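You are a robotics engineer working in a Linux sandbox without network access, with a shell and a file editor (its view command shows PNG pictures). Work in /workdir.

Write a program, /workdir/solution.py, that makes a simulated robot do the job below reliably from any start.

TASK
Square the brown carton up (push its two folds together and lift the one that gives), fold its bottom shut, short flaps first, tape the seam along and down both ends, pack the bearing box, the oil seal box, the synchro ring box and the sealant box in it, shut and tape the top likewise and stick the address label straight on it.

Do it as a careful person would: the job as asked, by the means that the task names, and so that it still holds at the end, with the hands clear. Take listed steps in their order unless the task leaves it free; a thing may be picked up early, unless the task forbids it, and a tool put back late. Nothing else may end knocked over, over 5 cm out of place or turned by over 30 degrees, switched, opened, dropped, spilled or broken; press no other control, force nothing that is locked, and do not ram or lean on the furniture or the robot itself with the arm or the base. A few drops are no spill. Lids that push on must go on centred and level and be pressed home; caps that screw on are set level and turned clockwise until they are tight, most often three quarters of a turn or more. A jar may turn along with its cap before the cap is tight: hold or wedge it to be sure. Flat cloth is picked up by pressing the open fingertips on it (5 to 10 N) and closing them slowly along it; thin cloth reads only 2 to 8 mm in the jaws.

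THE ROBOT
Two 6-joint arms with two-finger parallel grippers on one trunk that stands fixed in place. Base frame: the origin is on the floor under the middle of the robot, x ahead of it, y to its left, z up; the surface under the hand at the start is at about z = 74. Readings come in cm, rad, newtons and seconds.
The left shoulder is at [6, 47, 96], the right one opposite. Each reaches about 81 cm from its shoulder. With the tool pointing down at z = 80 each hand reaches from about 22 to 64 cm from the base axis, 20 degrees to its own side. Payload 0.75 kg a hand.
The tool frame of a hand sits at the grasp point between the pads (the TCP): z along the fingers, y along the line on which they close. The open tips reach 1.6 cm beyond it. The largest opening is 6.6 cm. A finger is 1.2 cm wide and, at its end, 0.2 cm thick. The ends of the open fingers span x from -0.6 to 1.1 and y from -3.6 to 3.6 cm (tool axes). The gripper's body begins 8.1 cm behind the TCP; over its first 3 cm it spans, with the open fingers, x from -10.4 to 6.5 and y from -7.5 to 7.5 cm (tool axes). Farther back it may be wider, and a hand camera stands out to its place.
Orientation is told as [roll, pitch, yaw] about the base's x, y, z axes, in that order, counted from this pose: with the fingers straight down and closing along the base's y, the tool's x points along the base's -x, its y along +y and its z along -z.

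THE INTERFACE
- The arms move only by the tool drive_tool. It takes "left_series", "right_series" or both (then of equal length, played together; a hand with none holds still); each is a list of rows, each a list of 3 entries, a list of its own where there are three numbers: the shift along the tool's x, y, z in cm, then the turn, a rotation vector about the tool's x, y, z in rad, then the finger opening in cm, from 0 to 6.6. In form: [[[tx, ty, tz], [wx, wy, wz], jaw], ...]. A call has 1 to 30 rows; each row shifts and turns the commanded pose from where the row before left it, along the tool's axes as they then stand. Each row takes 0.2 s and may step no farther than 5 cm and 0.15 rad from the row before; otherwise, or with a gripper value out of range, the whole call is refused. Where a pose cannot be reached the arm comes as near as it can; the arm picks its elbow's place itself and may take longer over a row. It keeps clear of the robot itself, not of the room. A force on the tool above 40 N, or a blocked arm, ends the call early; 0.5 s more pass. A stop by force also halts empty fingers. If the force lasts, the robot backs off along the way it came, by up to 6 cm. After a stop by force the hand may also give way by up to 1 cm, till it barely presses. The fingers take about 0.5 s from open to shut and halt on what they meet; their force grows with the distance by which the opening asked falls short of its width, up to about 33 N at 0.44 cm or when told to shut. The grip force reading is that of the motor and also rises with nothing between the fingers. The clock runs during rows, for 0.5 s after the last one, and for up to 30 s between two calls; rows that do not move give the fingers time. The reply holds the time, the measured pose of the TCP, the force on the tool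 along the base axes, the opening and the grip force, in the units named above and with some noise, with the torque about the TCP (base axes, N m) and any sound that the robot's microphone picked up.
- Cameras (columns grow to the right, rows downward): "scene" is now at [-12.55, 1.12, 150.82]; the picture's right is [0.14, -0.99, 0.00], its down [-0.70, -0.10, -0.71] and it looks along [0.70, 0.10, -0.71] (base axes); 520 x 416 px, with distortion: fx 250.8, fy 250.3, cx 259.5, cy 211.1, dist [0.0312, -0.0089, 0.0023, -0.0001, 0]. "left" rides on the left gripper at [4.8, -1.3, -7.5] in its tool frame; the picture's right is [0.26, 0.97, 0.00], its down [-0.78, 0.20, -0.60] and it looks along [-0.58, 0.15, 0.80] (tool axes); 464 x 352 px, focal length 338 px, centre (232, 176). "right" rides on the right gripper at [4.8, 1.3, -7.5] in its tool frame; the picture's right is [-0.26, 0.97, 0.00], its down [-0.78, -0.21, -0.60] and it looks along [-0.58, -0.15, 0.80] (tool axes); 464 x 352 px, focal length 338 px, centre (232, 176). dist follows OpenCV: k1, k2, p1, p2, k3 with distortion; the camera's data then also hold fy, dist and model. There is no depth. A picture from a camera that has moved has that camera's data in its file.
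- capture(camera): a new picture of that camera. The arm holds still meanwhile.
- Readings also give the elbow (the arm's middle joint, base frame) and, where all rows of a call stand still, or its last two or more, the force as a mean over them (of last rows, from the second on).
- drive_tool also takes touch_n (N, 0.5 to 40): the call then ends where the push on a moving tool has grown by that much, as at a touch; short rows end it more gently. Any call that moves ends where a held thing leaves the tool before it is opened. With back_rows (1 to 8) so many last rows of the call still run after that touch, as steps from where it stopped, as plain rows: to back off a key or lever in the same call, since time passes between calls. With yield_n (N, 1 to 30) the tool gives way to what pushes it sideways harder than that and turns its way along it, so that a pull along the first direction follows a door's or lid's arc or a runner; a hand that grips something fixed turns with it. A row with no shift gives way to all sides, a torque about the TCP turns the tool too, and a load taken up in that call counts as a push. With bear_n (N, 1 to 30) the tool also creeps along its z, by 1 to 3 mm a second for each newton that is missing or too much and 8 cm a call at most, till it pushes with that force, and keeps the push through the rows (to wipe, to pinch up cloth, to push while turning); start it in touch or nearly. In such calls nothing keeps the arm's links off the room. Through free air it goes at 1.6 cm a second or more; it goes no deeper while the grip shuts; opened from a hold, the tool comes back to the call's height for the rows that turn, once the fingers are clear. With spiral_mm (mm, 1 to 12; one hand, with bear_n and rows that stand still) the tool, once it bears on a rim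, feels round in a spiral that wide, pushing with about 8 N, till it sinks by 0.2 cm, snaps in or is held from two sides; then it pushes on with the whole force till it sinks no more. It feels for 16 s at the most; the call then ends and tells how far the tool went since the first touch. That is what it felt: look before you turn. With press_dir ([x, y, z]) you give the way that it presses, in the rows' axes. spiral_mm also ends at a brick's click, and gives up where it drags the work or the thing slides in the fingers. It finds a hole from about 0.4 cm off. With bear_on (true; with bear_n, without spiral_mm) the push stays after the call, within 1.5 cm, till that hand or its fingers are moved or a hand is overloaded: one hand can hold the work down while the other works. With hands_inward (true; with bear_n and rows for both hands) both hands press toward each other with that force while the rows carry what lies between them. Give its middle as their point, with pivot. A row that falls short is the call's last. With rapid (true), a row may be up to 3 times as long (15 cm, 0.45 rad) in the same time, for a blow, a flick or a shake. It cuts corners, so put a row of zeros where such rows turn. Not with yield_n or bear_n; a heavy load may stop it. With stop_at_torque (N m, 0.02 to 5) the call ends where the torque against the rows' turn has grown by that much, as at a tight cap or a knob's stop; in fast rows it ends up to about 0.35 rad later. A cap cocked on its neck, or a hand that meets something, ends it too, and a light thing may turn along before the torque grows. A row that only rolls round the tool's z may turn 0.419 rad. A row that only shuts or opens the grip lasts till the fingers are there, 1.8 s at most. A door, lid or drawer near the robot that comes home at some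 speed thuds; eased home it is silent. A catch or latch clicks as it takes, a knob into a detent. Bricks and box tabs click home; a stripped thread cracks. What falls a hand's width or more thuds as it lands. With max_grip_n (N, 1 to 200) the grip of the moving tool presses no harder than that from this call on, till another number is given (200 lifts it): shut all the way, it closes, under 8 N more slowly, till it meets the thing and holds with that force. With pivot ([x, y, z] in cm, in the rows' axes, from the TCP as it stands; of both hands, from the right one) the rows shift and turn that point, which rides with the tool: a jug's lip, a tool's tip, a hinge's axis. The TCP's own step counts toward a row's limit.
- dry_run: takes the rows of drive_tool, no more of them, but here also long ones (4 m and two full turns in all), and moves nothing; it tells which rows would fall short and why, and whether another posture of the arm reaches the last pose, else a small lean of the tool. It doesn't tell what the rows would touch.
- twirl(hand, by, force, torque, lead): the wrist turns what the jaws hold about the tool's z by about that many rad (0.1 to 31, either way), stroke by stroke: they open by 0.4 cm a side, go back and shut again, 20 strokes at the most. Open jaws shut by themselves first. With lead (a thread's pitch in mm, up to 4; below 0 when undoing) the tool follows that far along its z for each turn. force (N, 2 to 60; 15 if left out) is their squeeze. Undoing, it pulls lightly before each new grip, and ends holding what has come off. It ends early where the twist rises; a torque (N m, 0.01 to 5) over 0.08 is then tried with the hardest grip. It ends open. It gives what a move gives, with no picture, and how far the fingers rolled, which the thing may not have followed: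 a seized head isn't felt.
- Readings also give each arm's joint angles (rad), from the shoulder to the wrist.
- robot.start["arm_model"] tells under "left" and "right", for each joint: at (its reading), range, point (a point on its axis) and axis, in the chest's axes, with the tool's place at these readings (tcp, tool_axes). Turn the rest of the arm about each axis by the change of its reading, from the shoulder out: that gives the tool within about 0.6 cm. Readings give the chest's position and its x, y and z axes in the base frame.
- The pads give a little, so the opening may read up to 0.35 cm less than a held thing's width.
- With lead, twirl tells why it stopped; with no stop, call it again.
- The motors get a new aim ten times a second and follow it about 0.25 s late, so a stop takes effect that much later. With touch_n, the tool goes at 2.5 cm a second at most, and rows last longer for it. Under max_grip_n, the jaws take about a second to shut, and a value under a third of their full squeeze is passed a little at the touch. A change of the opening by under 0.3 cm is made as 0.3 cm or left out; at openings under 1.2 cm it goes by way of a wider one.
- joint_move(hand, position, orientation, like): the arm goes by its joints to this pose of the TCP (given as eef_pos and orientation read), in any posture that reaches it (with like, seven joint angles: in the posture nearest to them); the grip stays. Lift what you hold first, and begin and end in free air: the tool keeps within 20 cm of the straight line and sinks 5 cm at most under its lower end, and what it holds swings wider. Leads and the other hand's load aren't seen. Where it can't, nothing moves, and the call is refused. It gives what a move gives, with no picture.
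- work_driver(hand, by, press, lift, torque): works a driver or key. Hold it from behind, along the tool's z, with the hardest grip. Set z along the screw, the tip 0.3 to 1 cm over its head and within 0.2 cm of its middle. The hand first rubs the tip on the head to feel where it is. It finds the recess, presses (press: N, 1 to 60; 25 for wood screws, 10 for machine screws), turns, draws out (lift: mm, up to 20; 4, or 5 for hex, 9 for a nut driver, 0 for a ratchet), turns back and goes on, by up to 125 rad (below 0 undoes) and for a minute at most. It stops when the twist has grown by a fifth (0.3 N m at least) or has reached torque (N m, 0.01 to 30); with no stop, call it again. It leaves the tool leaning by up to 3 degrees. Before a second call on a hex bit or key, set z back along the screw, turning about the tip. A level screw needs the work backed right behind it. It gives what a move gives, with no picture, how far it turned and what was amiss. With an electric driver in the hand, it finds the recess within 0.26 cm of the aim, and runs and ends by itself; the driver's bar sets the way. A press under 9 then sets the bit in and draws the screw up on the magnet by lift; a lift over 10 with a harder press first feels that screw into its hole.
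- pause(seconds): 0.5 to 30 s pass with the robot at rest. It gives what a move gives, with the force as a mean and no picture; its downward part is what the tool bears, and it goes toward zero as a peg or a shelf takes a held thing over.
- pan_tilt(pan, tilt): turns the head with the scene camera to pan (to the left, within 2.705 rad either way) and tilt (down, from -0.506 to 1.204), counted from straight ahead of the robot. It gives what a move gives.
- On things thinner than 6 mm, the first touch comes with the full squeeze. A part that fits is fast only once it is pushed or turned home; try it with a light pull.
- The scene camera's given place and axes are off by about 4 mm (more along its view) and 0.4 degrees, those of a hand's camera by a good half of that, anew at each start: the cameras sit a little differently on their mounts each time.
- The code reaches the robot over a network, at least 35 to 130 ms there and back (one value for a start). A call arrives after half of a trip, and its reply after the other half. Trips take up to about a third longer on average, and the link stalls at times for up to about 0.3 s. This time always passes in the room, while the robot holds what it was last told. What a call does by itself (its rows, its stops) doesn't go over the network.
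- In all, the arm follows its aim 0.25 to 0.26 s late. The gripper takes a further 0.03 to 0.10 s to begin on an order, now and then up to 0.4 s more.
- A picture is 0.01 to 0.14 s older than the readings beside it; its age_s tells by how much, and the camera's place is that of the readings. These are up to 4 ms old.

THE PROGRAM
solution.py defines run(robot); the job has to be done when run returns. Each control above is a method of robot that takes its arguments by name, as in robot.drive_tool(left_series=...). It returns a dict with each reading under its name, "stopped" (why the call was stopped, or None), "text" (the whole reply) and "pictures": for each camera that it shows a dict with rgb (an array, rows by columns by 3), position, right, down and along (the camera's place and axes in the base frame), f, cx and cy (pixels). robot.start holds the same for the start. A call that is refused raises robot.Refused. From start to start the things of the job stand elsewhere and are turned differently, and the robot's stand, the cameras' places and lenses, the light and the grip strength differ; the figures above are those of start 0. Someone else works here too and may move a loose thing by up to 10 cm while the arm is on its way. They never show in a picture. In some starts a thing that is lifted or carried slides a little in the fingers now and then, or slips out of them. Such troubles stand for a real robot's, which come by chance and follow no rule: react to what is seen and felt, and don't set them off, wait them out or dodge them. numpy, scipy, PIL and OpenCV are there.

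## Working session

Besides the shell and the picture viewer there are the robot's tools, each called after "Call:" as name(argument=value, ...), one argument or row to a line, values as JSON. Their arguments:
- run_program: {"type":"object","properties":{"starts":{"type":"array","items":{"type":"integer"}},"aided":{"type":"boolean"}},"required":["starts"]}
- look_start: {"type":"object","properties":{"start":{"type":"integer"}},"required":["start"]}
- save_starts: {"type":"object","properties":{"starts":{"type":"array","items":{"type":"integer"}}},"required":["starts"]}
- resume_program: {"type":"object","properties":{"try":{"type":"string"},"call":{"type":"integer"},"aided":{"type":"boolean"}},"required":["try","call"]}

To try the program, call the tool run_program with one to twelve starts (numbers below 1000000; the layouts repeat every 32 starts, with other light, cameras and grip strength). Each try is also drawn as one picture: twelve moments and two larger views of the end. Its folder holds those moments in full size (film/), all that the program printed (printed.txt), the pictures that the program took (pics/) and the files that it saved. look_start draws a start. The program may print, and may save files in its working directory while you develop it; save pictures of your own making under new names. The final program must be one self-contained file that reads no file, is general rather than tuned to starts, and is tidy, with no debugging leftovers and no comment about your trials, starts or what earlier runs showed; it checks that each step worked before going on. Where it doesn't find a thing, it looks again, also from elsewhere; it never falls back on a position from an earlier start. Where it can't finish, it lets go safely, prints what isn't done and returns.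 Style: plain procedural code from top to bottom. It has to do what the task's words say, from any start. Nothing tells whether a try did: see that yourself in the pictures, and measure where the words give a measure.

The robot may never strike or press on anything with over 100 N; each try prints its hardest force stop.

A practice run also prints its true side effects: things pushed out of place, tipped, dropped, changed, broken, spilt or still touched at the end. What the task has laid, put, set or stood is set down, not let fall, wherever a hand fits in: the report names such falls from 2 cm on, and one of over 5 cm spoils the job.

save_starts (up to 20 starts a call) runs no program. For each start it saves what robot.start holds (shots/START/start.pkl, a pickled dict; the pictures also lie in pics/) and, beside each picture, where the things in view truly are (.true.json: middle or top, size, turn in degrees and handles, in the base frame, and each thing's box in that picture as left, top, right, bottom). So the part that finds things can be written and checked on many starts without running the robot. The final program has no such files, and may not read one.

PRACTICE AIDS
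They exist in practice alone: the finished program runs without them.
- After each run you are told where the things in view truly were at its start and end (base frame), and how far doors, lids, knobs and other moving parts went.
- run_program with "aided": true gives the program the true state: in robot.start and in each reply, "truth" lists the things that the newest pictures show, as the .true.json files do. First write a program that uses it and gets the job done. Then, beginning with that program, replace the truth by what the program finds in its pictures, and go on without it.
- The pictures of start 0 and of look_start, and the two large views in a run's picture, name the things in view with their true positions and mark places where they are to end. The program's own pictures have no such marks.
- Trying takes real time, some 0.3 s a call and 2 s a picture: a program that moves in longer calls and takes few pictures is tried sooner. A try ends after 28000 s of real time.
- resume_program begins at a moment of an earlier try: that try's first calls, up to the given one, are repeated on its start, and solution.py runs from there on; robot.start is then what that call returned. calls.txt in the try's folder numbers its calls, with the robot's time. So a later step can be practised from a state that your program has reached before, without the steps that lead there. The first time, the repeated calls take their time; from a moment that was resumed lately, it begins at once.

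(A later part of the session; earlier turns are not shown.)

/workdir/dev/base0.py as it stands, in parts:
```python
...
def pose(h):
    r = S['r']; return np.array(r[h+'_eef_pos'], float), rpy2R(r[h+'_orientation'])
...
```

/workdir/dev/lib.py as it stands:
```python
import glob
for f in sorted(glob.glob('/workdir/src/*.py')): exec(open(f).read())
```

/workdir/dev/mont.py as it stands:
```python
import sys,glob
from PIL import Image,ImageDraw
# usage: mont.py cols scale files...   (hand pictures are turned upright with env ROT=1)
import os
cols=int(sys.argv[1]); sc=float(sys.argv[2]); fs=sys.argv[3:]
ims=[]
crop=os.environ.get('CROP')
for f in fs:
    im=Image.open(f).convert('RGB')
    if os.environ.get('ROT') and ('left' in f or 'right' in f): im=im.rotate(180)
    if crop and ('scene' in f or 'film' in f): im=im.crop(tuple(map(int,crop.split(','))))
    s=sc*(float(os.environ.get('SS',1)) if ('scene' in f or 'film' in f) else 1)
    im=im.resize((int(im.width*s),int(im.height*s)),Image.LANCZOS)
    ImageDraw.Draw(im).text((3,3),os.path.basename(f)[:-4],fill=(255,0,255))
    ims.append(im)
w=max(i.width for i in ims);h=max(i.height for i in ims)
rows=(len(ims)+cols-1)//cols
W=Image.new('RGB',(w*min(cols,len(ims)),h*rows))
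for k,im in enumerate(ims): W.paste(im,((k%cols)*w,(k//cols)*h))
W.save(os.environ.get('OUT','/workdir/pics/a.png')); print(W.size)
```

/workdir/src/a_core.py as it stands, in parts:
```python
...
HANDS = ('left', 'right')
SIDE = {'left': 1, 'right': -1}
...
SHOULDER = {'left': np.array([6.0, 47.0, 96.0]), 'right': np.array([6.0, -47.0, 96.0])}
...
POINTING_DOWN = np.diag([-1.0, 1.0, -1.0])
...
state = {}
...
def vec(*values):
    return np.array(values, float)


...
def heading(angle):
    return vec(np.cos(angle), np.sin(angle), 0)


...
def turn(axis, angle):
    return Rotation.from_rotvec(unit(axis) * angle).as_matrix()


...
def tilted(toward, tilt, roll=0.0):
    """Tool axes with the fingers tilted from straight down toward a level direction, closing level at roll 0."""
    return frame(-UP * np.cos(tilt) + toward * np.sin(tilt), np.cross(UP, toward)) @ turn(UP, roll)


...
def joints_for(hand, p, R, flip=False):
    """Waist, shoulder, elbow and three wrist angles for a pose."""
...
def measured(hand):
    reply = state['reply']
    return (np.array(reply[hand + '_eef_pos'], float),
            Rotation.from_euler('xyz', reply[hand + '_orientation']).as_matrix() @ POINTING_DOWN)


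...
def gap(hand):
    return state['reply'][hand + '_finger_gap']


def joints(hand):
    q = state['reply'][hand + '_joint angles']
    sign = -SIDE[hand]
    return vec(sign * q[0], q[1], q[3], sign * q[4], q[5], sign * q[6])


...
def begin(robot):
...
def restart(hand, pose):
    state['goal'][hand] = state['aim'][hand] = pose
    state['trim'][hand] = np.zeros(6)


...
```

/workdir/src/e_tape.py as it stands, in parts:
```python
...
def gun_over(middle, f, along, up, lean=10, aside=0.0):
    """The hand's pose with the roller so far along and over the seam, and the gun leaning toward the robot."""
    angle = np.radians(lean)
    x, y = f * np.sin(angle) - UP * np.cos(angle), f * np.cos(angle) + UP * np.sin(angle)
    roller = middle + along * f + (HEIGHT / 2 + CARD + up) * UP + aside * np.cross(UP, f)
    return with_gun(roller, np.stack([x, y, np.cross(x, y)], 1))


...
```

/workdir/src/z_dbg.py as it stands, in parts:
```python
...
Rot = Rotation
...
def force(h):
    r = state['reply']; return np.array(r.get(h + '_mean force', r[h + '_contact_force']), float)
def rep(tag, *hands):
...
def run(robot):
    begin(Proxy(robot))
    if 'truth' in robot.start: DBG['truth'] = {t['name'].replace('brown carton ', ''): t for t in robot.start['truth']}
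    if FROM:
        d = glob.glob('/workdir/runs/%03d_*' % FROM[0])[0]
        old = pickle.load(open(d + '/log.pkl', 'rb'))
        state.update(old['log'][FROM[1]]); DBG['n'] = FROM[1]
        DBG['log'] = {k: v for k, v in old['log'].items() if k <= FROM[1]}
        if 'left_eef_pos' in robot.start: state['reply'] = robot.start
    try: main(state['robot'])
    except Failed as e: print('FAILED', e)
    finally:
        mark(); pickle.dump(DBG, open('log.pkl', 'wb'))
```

Call:
resume_program(
  try="075_start15",
  call=185,
  aided=true,
)

```text
start 15: the program ran to its end; ended at 311 s after 33 calls; force stops 1, the hardest at 40 N; side effects: none; picture: runs/076_start15/film.png
truly, at the start (base frame, cm): brown carton middle [42.5, -2.5, 74.2], turned -90.0 degrees; bearing box middle [33.5, 17.7, 76.0], turned -86.0 degrees; brown carton inside top [38.0, -2.5, 81.8], turned -90.0 degrees; oil seal box middle [33.8, 27.3, 75.9], turned -95.0 degrees; synchro ring box middle [47.5, 17.7, 76.4], turned -93.0 degrees; sealant box middle [47.0, 27.3, 76.3], turned 2.0 degrees; address label middle [63.4, 18.0, 81.5], turned -90.0 degrees; order board middle [42.0, 22.5, 74.4], turned -90.0 degrees; brown carton left bottom flap middle [34.0, 1.0, 74.8], turned to 0.0 degrees (shut 90.0, open 0.0); brown carton front bottom flap middle [33.6, -2.5, 74.2], turned to 0.0 degrees (shut 90.0, open 0.0); brown carton back bottom flap middle [33.6, -17.5, 75.1], turned to 0.0 degrees (shut 90.0, open 0.0); brown carton left wall middle [42.5, 1.0, 74.8], turned to 2.0 degrees (shut 90.0, open 0.0); brown carton back wall middle [42.5, -17.5, 75.1], turned to 178.0 degrees (shut 90.0, open 0.0); brown carton left top flap middle [51.0, 1.0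, 74.8], turned to 0.0 degrees (shut 90.0, open 0.0); label feeder middle [66.0, 18.0, 77.7], turned -90.0 degrees; brown carton front top flap middle [51.4, -2.5, 74.2], turned to 0.0 degrees (shut 90.0, open 0.0)
truly, at the end (base frame, cm): brown carton middle [33.3, 4.4, 85.4], turned -72.0 degrees; bearing box middle [33.5, 17.7, 76.0], turned -86.0 degrees; oil seal box middle [33.8, 27.3, 75.9], turned -95.0 degrees; synchro ring box middle [47.5, 17.8, 76.4], turned -93.0 degrees; sealant box middle [47.0, 27.4, 76.3], turned 2.0 degrees; address label middle [63.4, 18.0, 81.5], turned -90.0 degrees; brown carton right wall middle [35.8, -3.1, 96.5], turned to 89.2 degrees (shut 90.0, open 0.0); brown carton right top flap middle [27.7, -5.7, 96.4], turned to 1.4 degrees (shut 90.0, open 0.0); brown carton back wall middle [38.1, -10.2, 85.3], turned to 90.8 degrees (shut 90.0, open 0.0); brown carton front bottom flap middle [41.3, 4.0, 85.3], turned to 50.1 degrees (shut 90.0, open 0.0); brown carton back top flap middle [29.7, -13.0, 85.3], turned to 0.5 degrees (shut 90.0, open 0.0); red tape gun middle [47.3, -40.3, 76.9], turned -1.0 degrees; brown carton back bottom flap middle [45.2, -5.6, 85.4], turned to 34.8 degrees (shut 90.0, open 0.0); brown carton front top flap middle [24.9, 1.5, 85.4], turned to 1.0 degrees (shut 90.0, open 0.0); brown carton left bottom flap middle [40.3, -1.3, 78.0], turned to 87.5 degrees (shut 90.0, open 0.0); order board middle [42.0, 22.6, 74.4], turned -90.0 degrees
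truly, parts that move: brown carton left bottom flap turns from 90 (shut) to 0 (open) degrees: 0 at the start, 0 to 91.7 on the way, 87.5 at the end; brown carton front bottom flap turns from 90 (shut) to 0 (open) degrees: 0 at the start, 0 to 90.3 on the way, 50.1 at the end; brown carton back bottom flap turns from 90 (shut) to 0 (open) degrees: 0 at the start, -1.3 to 90.3 on the way, 34.8 at the end; brown carton left wall turns from 90 (shut) to 0 (open) degrees: 2 at the start, 2 to 89.8 on the way, 89.2 at the end; brown carton back wall turns from 90 (shut) to 0 (open) degrees: 178 at the start, 90.2 to 178 on the way, 90.8 at the end; brown carton left top flap turns from 90 (shut) to 0 (open) degrees: 0 at the start, 0 to 1.3 on the way, 1.2 at the end; brown carton front top flap turns from 90 (shut) to 0 (open) degrees: 0 at the start, -0.8 to 13.8 on the way, 1 at the end; brown carton right bottom flap turns from 90 (shut) to 0 (open) degrees: 83.9 at the start, 83.9 to 90 on the way, 86.3 at the end
r the
#195 squeezed A [45.1  3.  86.6] c [32.6 -2.3 86.7] yaw 169 up 0 v [-0. -0. -1.] th 87 backB=36 frontB=53 leftB=89 rightB=88 l [30.3  5.8 87.9] r [27.9 -9.4 88. ]
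#196 lift A [46.2  2.7 88.8] c [33.6 -2.4 89.2] yaw 168 up 1 v [-0.02 -0.01 -1.  ] th 87 backB=36 frontB=53 leftB=89 rightB=88 l [31.5  5.8 90.2] r [28.9 -9.4 90.6]
#197 lift A [44.3  3.8 95.3] c [32.  -1.9 95. ] yaw 171 up -0 v [ 0.01  0.03 -1.  ] th 87 backB=36 frontB=53 leftB=89 rightB=88 l [29.6  5.8 96.1] r [27.7 -9.1 96. ]
#198 lift A [40.2  5.2 87.3] c [30.8 -1.4 94.5] yaw 175 up 44 v [-0.68  0.19 -0.71] th 87 backB=36 frontB=53 leftB=89 rightB=88 l [30.5  5.4 96.6] r [28.4 -9.2 95.9]
#199 lift A [33.7  5.9 82.5] c [32.1 -1.8 93.3] yaw -141 up 87 v [-0.99  0.15 -0.03] th 89 backB=35 frontB=51 leftB=88 rightB=86 l [33.3  5.1 94.2] r [32.2 -9.7 94.1]
#201 down A [34.3  5.8 76.5] c [32.6 -1.9 87.3] yaw -144 up 87 v [-0.99  0.16 -0.03] th 89 backB=35 frontB=51 leftB=88 rightB=86 l [33.8  5.  88.3] r [32.5 -9.9 88.2]
#202 open A [31.9  5.1 74.4] c [31.5 -2.5 85.4] yaw -111 up 89 v [-1.    0.05 -0.  ] th 89 backB=35 frontB=50 leftB=88 rightB=86 l [31.8  4.9 88.2] r [ 30.6 -10.4  88.3]
#204 free A [31.9  5.1 74.3] c [31.6 -2.5 85.3] yaw -101 up 89 v [-1.    0.04 -0.  ] th 89 backB=35 frontB=50 leftB=88 rightB=86
MARK on end call 204
#204  A [31.9  5.1 74.3] c [31.6 -2.5 85.3] yaw -101 up 89 v [-1.    0.04 -0.  ] th 89 backB=35 frontB=50 leftB=88 rightB=86
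#209 OUT OF REACH ["right hand out of reach, approached as far as the arm can: row 2 (row 2: the arm would meet the robot's body; short by 0.3 cm and 0.0 rad)"]
#210 pinch r tip [17.6 -9.7 86.2] miss [ 0.  0. -0.] [-0.  0.  0.] trim [0. 0. 0.] F [-1.  1.  3.] gap 0.0 q [ 1.8  0.6  1.9 -1.1  1.4  2.5]
#211 roll A [33.3  4.3 74.3] c [35.7 -2.9 85.3] yaw -72 up 89 v [-0.95 -0.31 -0.  ] th 89 backB=35 frontB=50 leftB=88 rightB=86 r [ 27.7 -16.4  91.3]
#212 roll A [33.3  4.3 74.3] c [35.7 -2.9 85.3] yaw -72 up 89 v [-0.95 -0.31 -0.  ] th 89 backB=35 frontB=50 leftB=88 rightB=86 r [ 35.1 -22.1  93. ]
#213 roll A [33.3  4.4 74.3] c [35.7 -2.9 85.3] yaw -76 up 89 v [-0.95 -0.31 -0.  ] th 89 backB=35 frontB=50 leftB=88 rightB=86 r [ 42.2 -27.7  89.6]
#215 down A [33.3  4.4 74.3] c [35.7 -2.9 85.3] yaw -76 up 89 v [-0.95 -0.31 -0.  ] th 89 backB=35 frontB=50 leftB=88 rightB=86 r [ 42.7 -27.5  88.5]
#217 upright A [33.3  4.4 74.3] c [35.7 -2.9 85.3] yaw -74 up 89 v [-0.95 -0.31 -0.  ] th 89 backB=35 frontB=50 leftB=88 rightB=86
MARK upright call 217
```

```bash
cd /workdir && head -c -1900 runs/076_start15/printed.txt; echo; head -30 runs/076_start15/calls.txt; grep -n -i "stop" runs/076_start15/calls.txt | head
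```

```text
#193 OUT OF REACH ['right hand out of reach, approached as far as the arm can: row 4 (row 4: joint 6 at its end (1 is at the shoulder); short by 0.9 cm and 0.0 rad)']
#195 STOP drive_tool stopped in row 4 (right hand): the force on the tool passed its limit at 40 N (the readings are from after the
#195 squeezed A [45.1  3.  86.6] c [32.6 -2.3 86.7] yaw 169 up 0 v [-0. -0. -1.] th 87 backB=36 frontB=53 leftB=89 rightB=88 l [30.3  5.8 87.9] r [27.9 -9.4 88. ]
#196 lift A [46.2  2.7 88.8] c [33.6 -2.4 89.2] yaw 168 up 1 v [-0.02 -0.01 -1.  ] th 87 backB=36 frontB=53 leftB=89 rightB=88 l [31.5  5.8 90.2] r [28.9 -9.4 90.6]
#197 lift A [44.3  3.8 95.3] c [32.  -1.9 95. ] yaw 171 up -0 v [ 0.01  0.03 -1.  ] th 87 backB=36 frontB=53 leftB=89 rightB=88 l [29.6  5.8 96.1] r [27.7 -9.1 96. ]
#198 lift A [40.2  5.2 87.3] c [30.8 -1.4 94.5] yaw 175 up 44 v [-0.68  0.19 -0.71] th 87 backB=36 f
1 1.7 s joint_move
2 4.0 s joint_move
3 5.2 s pan_tilt
4 5.3 s capture
5 6.8 s pan_tilt
6 6.9 s capture
7 8.1 s pan_tilt
8 8.2 s capture
9 10.6 s joint_move
10 12.3 s drive_tool
11 14.3 s joint_move
12 15.9 s drive_tool
13 16.9 s drive_tool
14 17.8 s drive_tool
15 18.7 s drive_tool
16 19.5 s drive_tool
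17 20.3 s drive_tool
18 21.3 s drive_tool
19 22.1 s drive_tool
20 23.1 s drive_tool
21 23.9 s drive_tool
22 24.6 s drive_tool
23 25.4 s drive_tool
24 26.4 s drive_tool
25 27.3 s drive_tool
26 28.1 s drive_tool
27 29.6 s drive_tool
28 30.9 s drive_tool
29 32.5 s drive_tool
30 33.7 s drive_tool
```

View /workdir/runs/076_start15/film.png

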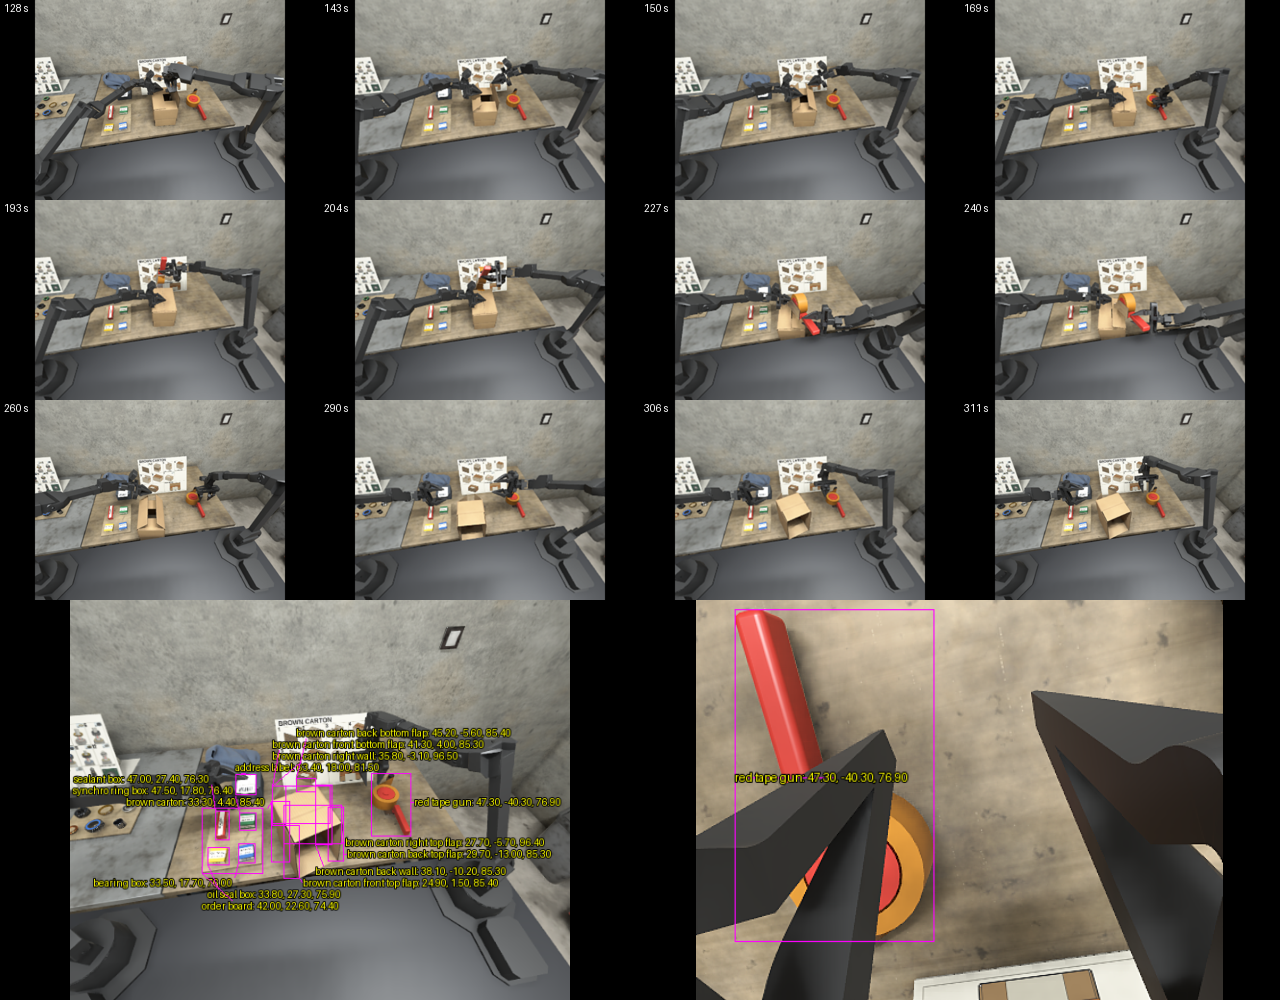

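```bash
cd /workdir && ls runs/076_start15/film; diff <(head -185 runs/075_start15/calls.txt) <(head -185 runs/076_start15/calls.txt) | head -20; sed -n '105,140p' runs/075_start15/calls.txt | tr '\n' ';'; echo; sed -n '105,140p' runs/076_start15/calls.txt | tr '\n' ';'; F=runs/076_start15/film; python3 -c "
from PIL import Image;import glob
print(Image.open(glob.glob('$F/*')[0]).size)"; CROP=150,90,420,290 SS=2.4 python3 dev/mont.py 2 1 $F/03* $F/04* $F/05* $F/06*
```

```text
00_128s.png
01_143s.png
02_150s.png
03_169s.png
04_193s.png
05_204s.png
06_227s.png
07_240s.png
08_260s.png
09_290s.png
10_306s.png
11_311s.png
133,153c133,153
< 133 193.2 s drive_tool
< 134 194.2 s drive_tool
< 135 195.2 s drive_tool
< 136 196.2 s drive_tool
< 137 197.0 s drive_tool
< 138 197.8 s drive_tool
< 139 198.8 s drive_tool
< 140 199.7 s drive_tool
< 141 200.7 s drive_tool
< 142 201.9 s drive_tool
< 143 203.1 s drive_tool
< 144 204.3 s drive_tool
< 145 205.3 s drive_tool
< 146 206.3 s drive_tool
< 147 210.7 s drive_tool
< 148 211.4 s drive_tool
< 149 212.7 s drive_tool
< 150 213.9 s drive_tool
< 151 215.1 s drive_tool
105 155.4 s drive_tool;106 157.2 s drive_tool;107 158.0 s drive_tool;108 158.1 s capture;109 160.4 s joint_move;110 161.7 s joint_move;111 163.9 s drive_tool;112 165.3 s drive_tool;113 166.1 s drive_tool;114 167.1 s drive_tool;115 167.9 s drive_tool;116 169.4 s drive_tool;117 170.8 s drive_tool;118 172.2 s drive_tool;119 173.4 s drive_tool;120 174.6 s drive_tool;121 176.1 s drive_tool;122 176.2 s capture;123 176.3 s capture;124 182.9 s drive_tool;125 184.9 s drive_tool;126 186.1 s drive_tool;127 187.5 s drive_tool;128 188.4 s drive_tool;129 189.2 s drive_tool;130 190.2 s drive_tool;131 191.4 s drive_tool;132 192.4 s drive_tool;133 193.2 s drive_tool;134 194.2 s drive_tool;135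 195.2 s drive_tool;136 196.2 s drive_tool;137 197.0 s drive_tool;138 197.8 s drive_tool;139 198.8 s drive_tool;140 199.7 s drive_tool;
105 155.4 s drive_tool;106 157.2 s drive_tool;107 158.0 s drive_tool;108 158.1 s capture;109 160.4 s joint_move;110 161.7 s joint_move;111 163.9 s drive_tool;112 165.3 s drive_tool;113 166.1 s drive_tool;114 167.1 s drive_tool;115 167.9 s drive_tool;116 169.4 s drive_tool;117 170.8 s drive_tool;118 172.2 s drive_tool;119 173.4 s drive_tool;120 174.6 s drive_tool;121 176.1 s drive_tool;122 176.2 s capture;123 176.3 s capture;124 182.9 s drive_tool;125 184.9 s drive_tool;126 186.1 s drive_tool;127 187.5 s drive_tool;128 188.4 s drive_tool;129 189.2 s drive_tool;130 190.2 s drive_tool;131 191.4 s drive_tool;132 192.4 s drive_tool;133 193.3 s drive_tool;134 194.3 s drive_tool;135 195.3 s drive_tool;136 196.3 s drive_tool;137 197.1 s drive_tool;138 197.9 s drive_tool;139 198.9 s drive_tool;140 199.8 s drive_tool;(640, 400)
(1296, 960)
```

View /workdir/pics/a.png

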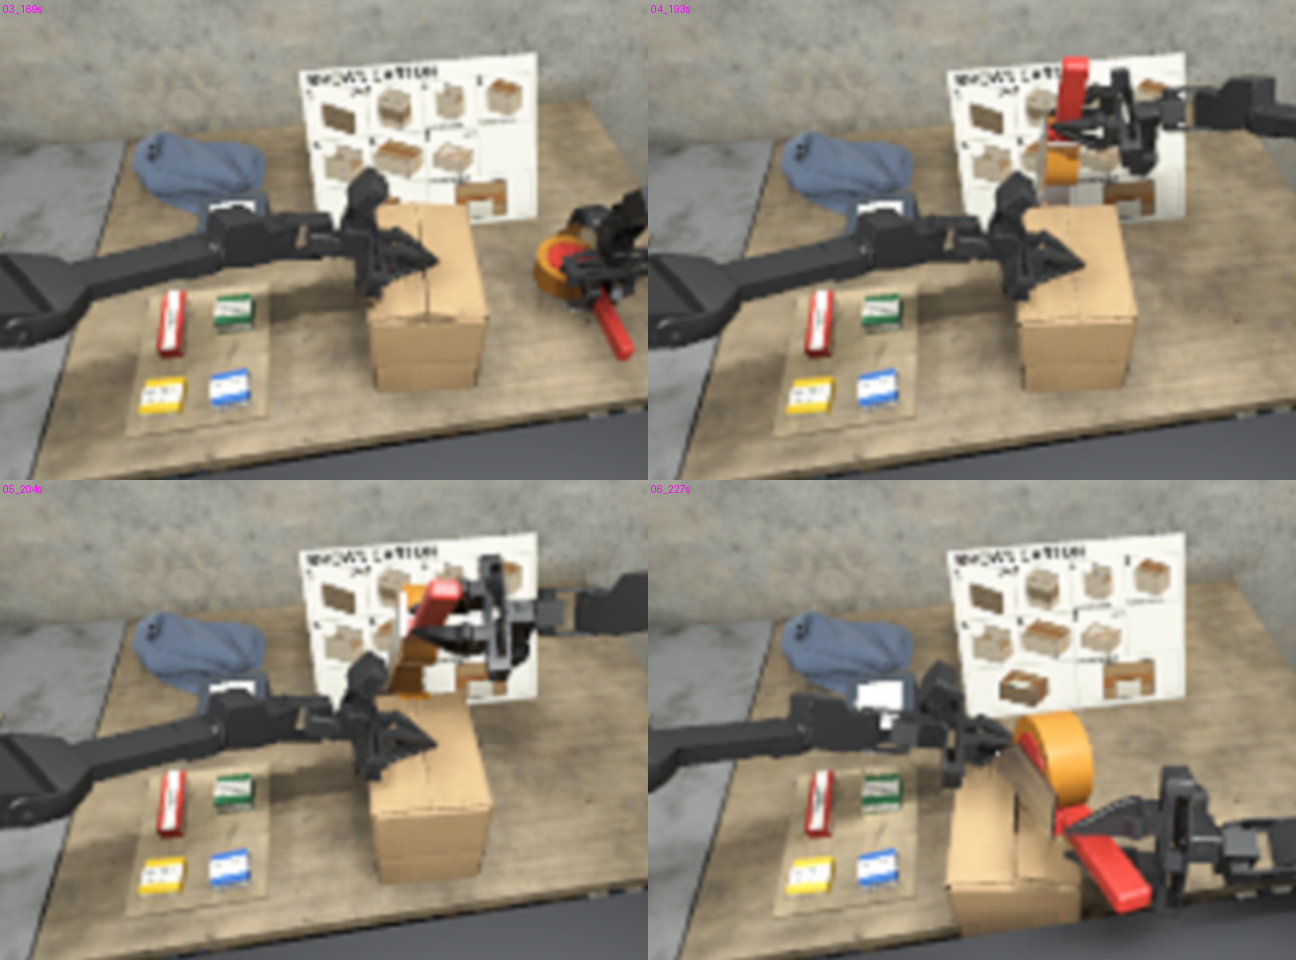

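```bash
cd /workdir
cat > dev/fake.py <<'EOF'
# kinematic stand-in: follows rows exactly, notes the least slack and clearance per tag
exec(open('/workdir/dev/lib.py').read())
class Fake:
    class Refused(Exception): pass
    def __init__(s):
        s.pose={h:(vec(30,50*SIDE[h],108),tilted(heading(0),.5)) for h in HANDS}; s.flip={h:False for h in HANDS}; s.jaw={h:6.6 for h in HANDS}
        s.worst={}; s.start=s.reply()
    def reply(s):
        r={'stopped':None,'text':''}
        for h in HANDS:
            p,R=s.pose[h]; q=joints_for(h,p,R,s.flip[h]); g=-SIDE[h]
            r[h+'_eef_pos']=p; r[h+'_orientation']=Rot.from_matrix(R@POINTING_DOWN).as_euler('xyz'); r[h+'_finger_gap']=s.jaw[h]
            r[h+'_joint angles']=[g*q[0],q[1],0,q[2],g*q[3],q[4],g*q[5]]; r[h+'_contact_force']=[0,0,0]
        return r
    def note(s,h,jump=0):
        p,R=s.pose[h]; q=joints_for(h,p,R,s.flip[h])
        v=[1.2-q[1],q[2]-.55,3-q[2],3.05-abs(q[3]),2.15-q[4],q[4]+1.8,3.05-abs(q[5]),.6-jump]
        d=np.linalg.norm(p-20*R[:,2]-SHOULDER[h])
        if d>60: v[1]=(60-d)/10
        k=int(np.argmin(v)); w=s.worst.get(h,(9,'',0))
        s.worst[h]=(min(w[0],v[k]),['q2','far','near','q5','q6','q6-','q7','jump'][k] if v[k]<w[0] else w[1],max(w[2],d))
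    def drive_tool(s,**k):
        for h in HANDS:
            for t,w,j in k.get(h+'_series',[]):
                p,R=s.pose[h]; q0=joints_for(h,p,R,s.flip[h]); s.pose[h]=(p+R@t,R@Rot.from_rotvec(w).as_matrix()); s.jaw[h]=j
                s.note(h,np.abs(joints_for(h,*s.pose[h],s.flip[h])-q0).max()/3)
        return s.reply()
    def joint_move(s,hand,position,orientation,like):
        s.pose[hand]=(vec(*position),Rot.from_euler('xyz',orientation).as_matrix()@POINTING_DOWN); s.flip[hand]=like[5]<0; s.note(hand)
        return s.reply()
def brief(*a): pass
def rep(*a): pass
def truth(*a): pass
def tape_st(*a): pass
def see_gun_in_hand(): return state['grip']
def travel(hand,pose,flip=False):
    r=state['robot']; r.pose[hand]=pose[:2]; r.flip[hand]=flip; r.note(hand); state['reply']=r.reply(); restart(hand,pose[:2])
def correct(*a,**k): pass
def trial(fn,*a):
    r=state['robot']; r.worst={}
    fn(*a)
    return ' '.join('%s%5.2f %-4s %2.0f'%(h[0],*r.worst[h]) for h in HANDS if h in r.worst)
EOF
cat > /tmp/r1.py <<'EOF'
exec(open('/workdir/dev/fake.py').read())
for z in (86.6,79.4):
  for y in (-11,-17,-23):
    for x,yaw in ((41,0),(44,0),(47,0),(44,10),(44,-10)):
        begin(Fake()); c=vec(x,y,z); f=heading(np.radians(yaw)); state['grip']=(vec(-18.4,3.3,-.7),turn((0,1,0),.0)@POINTING_DOWN)
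        a=trial(crease_short_flaps,c,f,0); b=trial(tuck_short_flaps,c,f,0); d=trial(close_long_flaps,c,f,0)
        travel('right',gun_over(c,f,15,5))
        print(z,y,x,'%3d'%yaw,'|',a,'|',b,'|',d,'|',trial(lay_tape,c,f))
EOF
python3 /tmp/r1.py
```

```text
86.6 -11 41   0 | l 0.46 far  56 r 0.01 q6   59 | l 0.12 far  59 r 0.08 q7   49 | l 0.26 far  58 r 0.58 jump 45 | l 0.44 q2   52 r 0.11 near 56
86.6 -11 44   0 | l 0.24 far  58 r-0.20 q6   61 | l-0.11 q2   61 r 0.17 q7   51 | l-0.05 far  60 r 0.58 jump 48 | l 0.37 q2   54 r 0.15 far  59
86.6 -11 47   0 | l-0.04 far  60 r-0.31 far  63 | l-0.33 far  63 r 0.25 q7   53 | l-0.21 far  62 r 0.52 q2   51 | l 0.30 q2   56 r-0.14 far  61
86.6 -11 44  10 | l 0.56 q2   54 r-0.25 q6   61 | l 0.18 q2   58 r 0.38 q7   50 | l 0.33 far  57 r 0.52 q2   51 | l 0.41 q2   53 r-0.23 far  62
86.6 -11 44 -10 | l-0.21 far  62 r-0.13 q6   61 | l-0.44 far  64 r-0.00 q7   52 | l-0.31 far  63 r 0.58 jump 45 | l 0.31 q2   55 r 0.02 q5   55
86.6 -17 41   0 | l 0.05 far  59 r 0.13 q6   56 | l-0.30 far  63 r 0.10 q7   46 | l-0.19 far  62 r 0.58 jump 43 | l 0.25 q2   57 r 0.07 near 54
86.6 -17 44   0 | l-0.15 far  61 r 0.04 q6   58 | l-0.50 far  65 r 0.19 q7   47 | l-0.39 far  64 r 0.59 jump 46 | l 0.17 q2   59 r 0.15 near 57
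86.6 -17 47   0 | l-0.37 far  64 r-0.10 q6   60 | l-0.71 far  67 r 0.28 q7   49 | l-0.60 far  66 r 0.58 q2   49 | l-0.06 far  60 r-0.00 far  60
86.6 -17 44  10 | l 0.25 far  58 r-0.01 q6   58 | l-0.24 far  62 r 0.44 q7   47 | l-0.12 far  61 r 0.58 q2   50 | l 0.21 q2   58 r-0.07 far  61
86.6 -17 44 -10 | l-0.56 far  66 r 0.11 q6   57 | l-0.82 far  68 r 0.01 q7   48 | l-0.70 far  67 r 0.58 jump 43 | l-0.07 far  60 r 0.06 near 54
86.6 -23 41   0 | l-0.35 far  63 r 0.17 q6   53 | l-0.77 far  68 r 0.17 q7   42 | l-0.64 far  66 r 0.58 jump 43 | l-0.19 far  62 r-0.00 near 54
86.6 -23 44   0 | l-0.55 far  65 r 0.11 q6   55 | l-0.95 far  70 r 0.26 q7   44 | l-0.82 far  68 r 0.59 jump 46 | l-0.34 far  63 r 0.06 near 56
86.6 -23 47   0 | l-0.75 far  68 r 0.03 q6   57 | l-1.15 far  71 r 0.36 q7   46 | l-1.02 far  70 r 0.59 jump 48 | l-0.51 far  65 r 0.07 far  59
86.6 -23 44  10 | l-0.20 far  62 r 0.07 q6   55 | l-0.70 far  67 r 0.56 q7   44 | l-0.57 far  66 r 0.55 q6   50 | l-0.28 far  63 r-0.00 far  60
86.6 -23 44 -10 | l-0.94 far  69 r 0.16 q6   55 | l-1.24 far  72 r 0.05 q7   45 | l-1.12 far  71 r 0.58 jump 42 | l-0.48 far  65 r 0.03 near 53
79.4 -11 41   0 | l 0.40 q2   54 r 0.28 q6   56 | l 0.02 q2   59 r-1.48 jump 46 | l 0.27 q2   56 r 0.51 q2   44 | l 0.29 q2   52 r-0.00 near 54
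79.4 -11 44   0 | l 0.31 q2   56 r 0.18 q6   58 | l-0.23 q2   61 r-0.04 q7   47 | l 0.19 far  58 r 0.45 q2   46 | l 0.24 q2   53 r 0.09 near 57
79.4 -11 47   0 | l 0.16 far  59 r-0.06 far  60 | l-0.30 far  63 r 0.06 q7   49 | l-0.06 far  61 r 0.38 q2   49 | l 0.17 q2   55 r 0.02 far  60
79.4 -11 44  10 | l 0.46 q2   52 r 0.12 q6   59 | l 0.06 q2   58 r 0.13 q7   47 | l 0.24 q2   55 r 0.37 q2   49 | l 0.27 q2   52 r-0.05 far  61
79.4 -11 44 -10 | l-0.07 far  60 r 0.23 q7   58 | l-0.38 far  64 r-1.49 jump 49 | l-0.16 far  62 r 0.51 q2   43 | l 0.18 q2   55 r 0.00 q5   53
79.4 -17 41   0 | l 0.24 q2   58 r 0.35 q7   52 | l-0.30 far  63 r-1.48 jump 42 | l-0.05 far  60 r 0.56 q2   41 | l 0.12 q2   56 r-0.04 near 52
79.4 -17 44   0 | l-0.05 far  60 r 0.29 q6   55 | l-0.50 far  65 r-1.48 jump 44 | l-0.25 far  63 r 0.50 q2   44 | l 0.04 q2   58 r 0.05 near 55
79.4 -17 47   0 | l-0.21 far  62 r 0.20 q6   57 | l-0.71 far  67 r 0.03 q7   45 | l-0.46 far  65 r 0.43 q2   47 | l-0.10 q2   60 r 0.16 near 58
79.4 -17 44  10 | l 0.31 q2   56 r 0.24 q6   55 | l-0.23 far  62 r 0.09 q7   43 | l-0.02 far  60 r 0.43 q2   48 | l 0.08 q2   57 r 0.13 far  59
79.4 -17 44 -10 | l-0.41 far  64 r 0.25 q7   54 | l-0.79 far  68 r-1.48 jump 44 | l-0.56 far  66 r 0.56 q2   41 | l-0.06 q2   60 r-0.08 near 51
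79.4 -23 41   0 | l-0.19 far  62 r 0.40 q6   49 | l-0.76 far  68 r-1.47 jump 38 | l-0.50 far  65 r 0.59 jump 40 | l-0.24 q2   62 r-0.09 near 52
79.4 -23 44   0 | l-0.39 far  64 r 0.34 q6   52 | l-0.95 far  69 r-1.47 jump 40 | l-0.69 far  67 r 0.53 q2   43 | l-0.31 far  63 r-0.01 near 54
79.4 -23 47   0 | l-0.61 far  66 r 0.27 q6   54 | l-1.15 far  71 r 0.00 q7   42 | l-0.89 far  69 r 0.46 q2   46 | l-0.47 far  65 r 0.09 near 57
79.4 -23 44  10 | l-0.07 far  60 r 0.30 q6   52 | l-0.69 far  67 r 0.05 q7   40 | l-0.43 far  64 r 0.46 q2   47 | l-0.24 q2   62 r 0.08 near 58
79.4 -23 44 -10 | l-0.80 far  68 r 0.30 q7   51 | l-1.24 far  72 r-1.48 jump 41 | l-0.99 far  70 r 0.58 jump 40 | l-0.44 far  64 r-0.10 near 51
```

```bash
cd /workdir && ls runs | tr '\n' ' '; du -sh runs; df -h . | tail -1; ls shots/0 shots/0/pics; cat dev/cam.py; cat runs/075_start15/pics/120_scene.json
```

```text
003_start0 004_start0 005_start15 006_start15 007_start15 008_start15 009_start15 010_start8 011_start15 012_start8 013_start8 014_start8 015_start8 016_start15 017_start15 018_start15 019_start15 020_start15 021_start15 022_start15 023_start15 024_start15 025_start15 026_start15 027_start15 028_start15 029_start15 030_start15 031_start15 032_start15 033_start15 034_start15 035_start15 036_start15 037_start15 038_start15 039_start15 040_start15 041_start15 042_start15 043_start15 044_start15 045_start15 046_start15 047_start15 048_start15 049_start15 050_start15 051_start15 052_start15 053_start15 054_start15 055_start15 056_start15 057_start15 058_start15 059_start15 060_start15 061_start15 062_start15 063_start15 064_start15 065_start15 066_start15 067_start15 068_start15 069_start15 070_start15 071_start15 072_start15 073_start15 074_start15 075_start15 076_start15 737M	runs
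/dev/vda        252G  2.2G   79G   3% /
shots/0:
pics
start.pkl

shots/0/pics:
000_left.json
000_left.png
000_left.true.json
000_right.json
000_right.png
000_right.true.json
000_scene.json
000_scene.png
000_scene.true.json


def project(pic, points):
    d = np.asarray(points, float) - pic['position']
    z = np.maximum(d @ pic['along'], 1e-3)
    x, y = d @ pic['right'] / z, d @ pic['down'] / z
    if 'dist' in pic:
        k1, k2, p1, p2, k3 = pic['dist']
        r2 = np.minimum(x * x + y * y, 3.0)
        s = 1 + r2 * (k1 + r2 * (k2 + r2 * k3))
        x, y = x * s + 2 * p1 * x * y + p2 * (r2 + 2 * x * x), y * s + p1 * (r2 + 2 * y * y) + 2 * p2 * x * y
    return np.stack([pic['cx'] + pic['f'] * x, pic['cy'] + pic.get('fy', pic['f']) * y], -1)


def plan_view(pic, z, box, step):
    xs, ys = np.arange(box[0], box[1], step), np.arange(box[2], box[3], step)
    grid = np.stack(np.broadcast_arrays(xs[:, None], ys[None, :], z), -1)
    uv = project(pic, grid).astype(np.float32)
    return cv2.remap(pic['rgb'], uv[..., 0], uv[..., 1], cv2.INTER_LINEAR), grid
{"position": [-12.89, -1.19, 150.3], "right": [-0.1504, -0.9886, 0.0], "down": [-0.7426, 0.113, -0.6601], "along": [0.6526, -0.0993, -0.7512], "f": 244.6, "cx": 259.5, "cy": 211.1, "fy": 244.2, "dist": [0.0312, -0.0089, 0.0023, -0.0001, 0], "model": "radial", "age_s": 0.112}
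```

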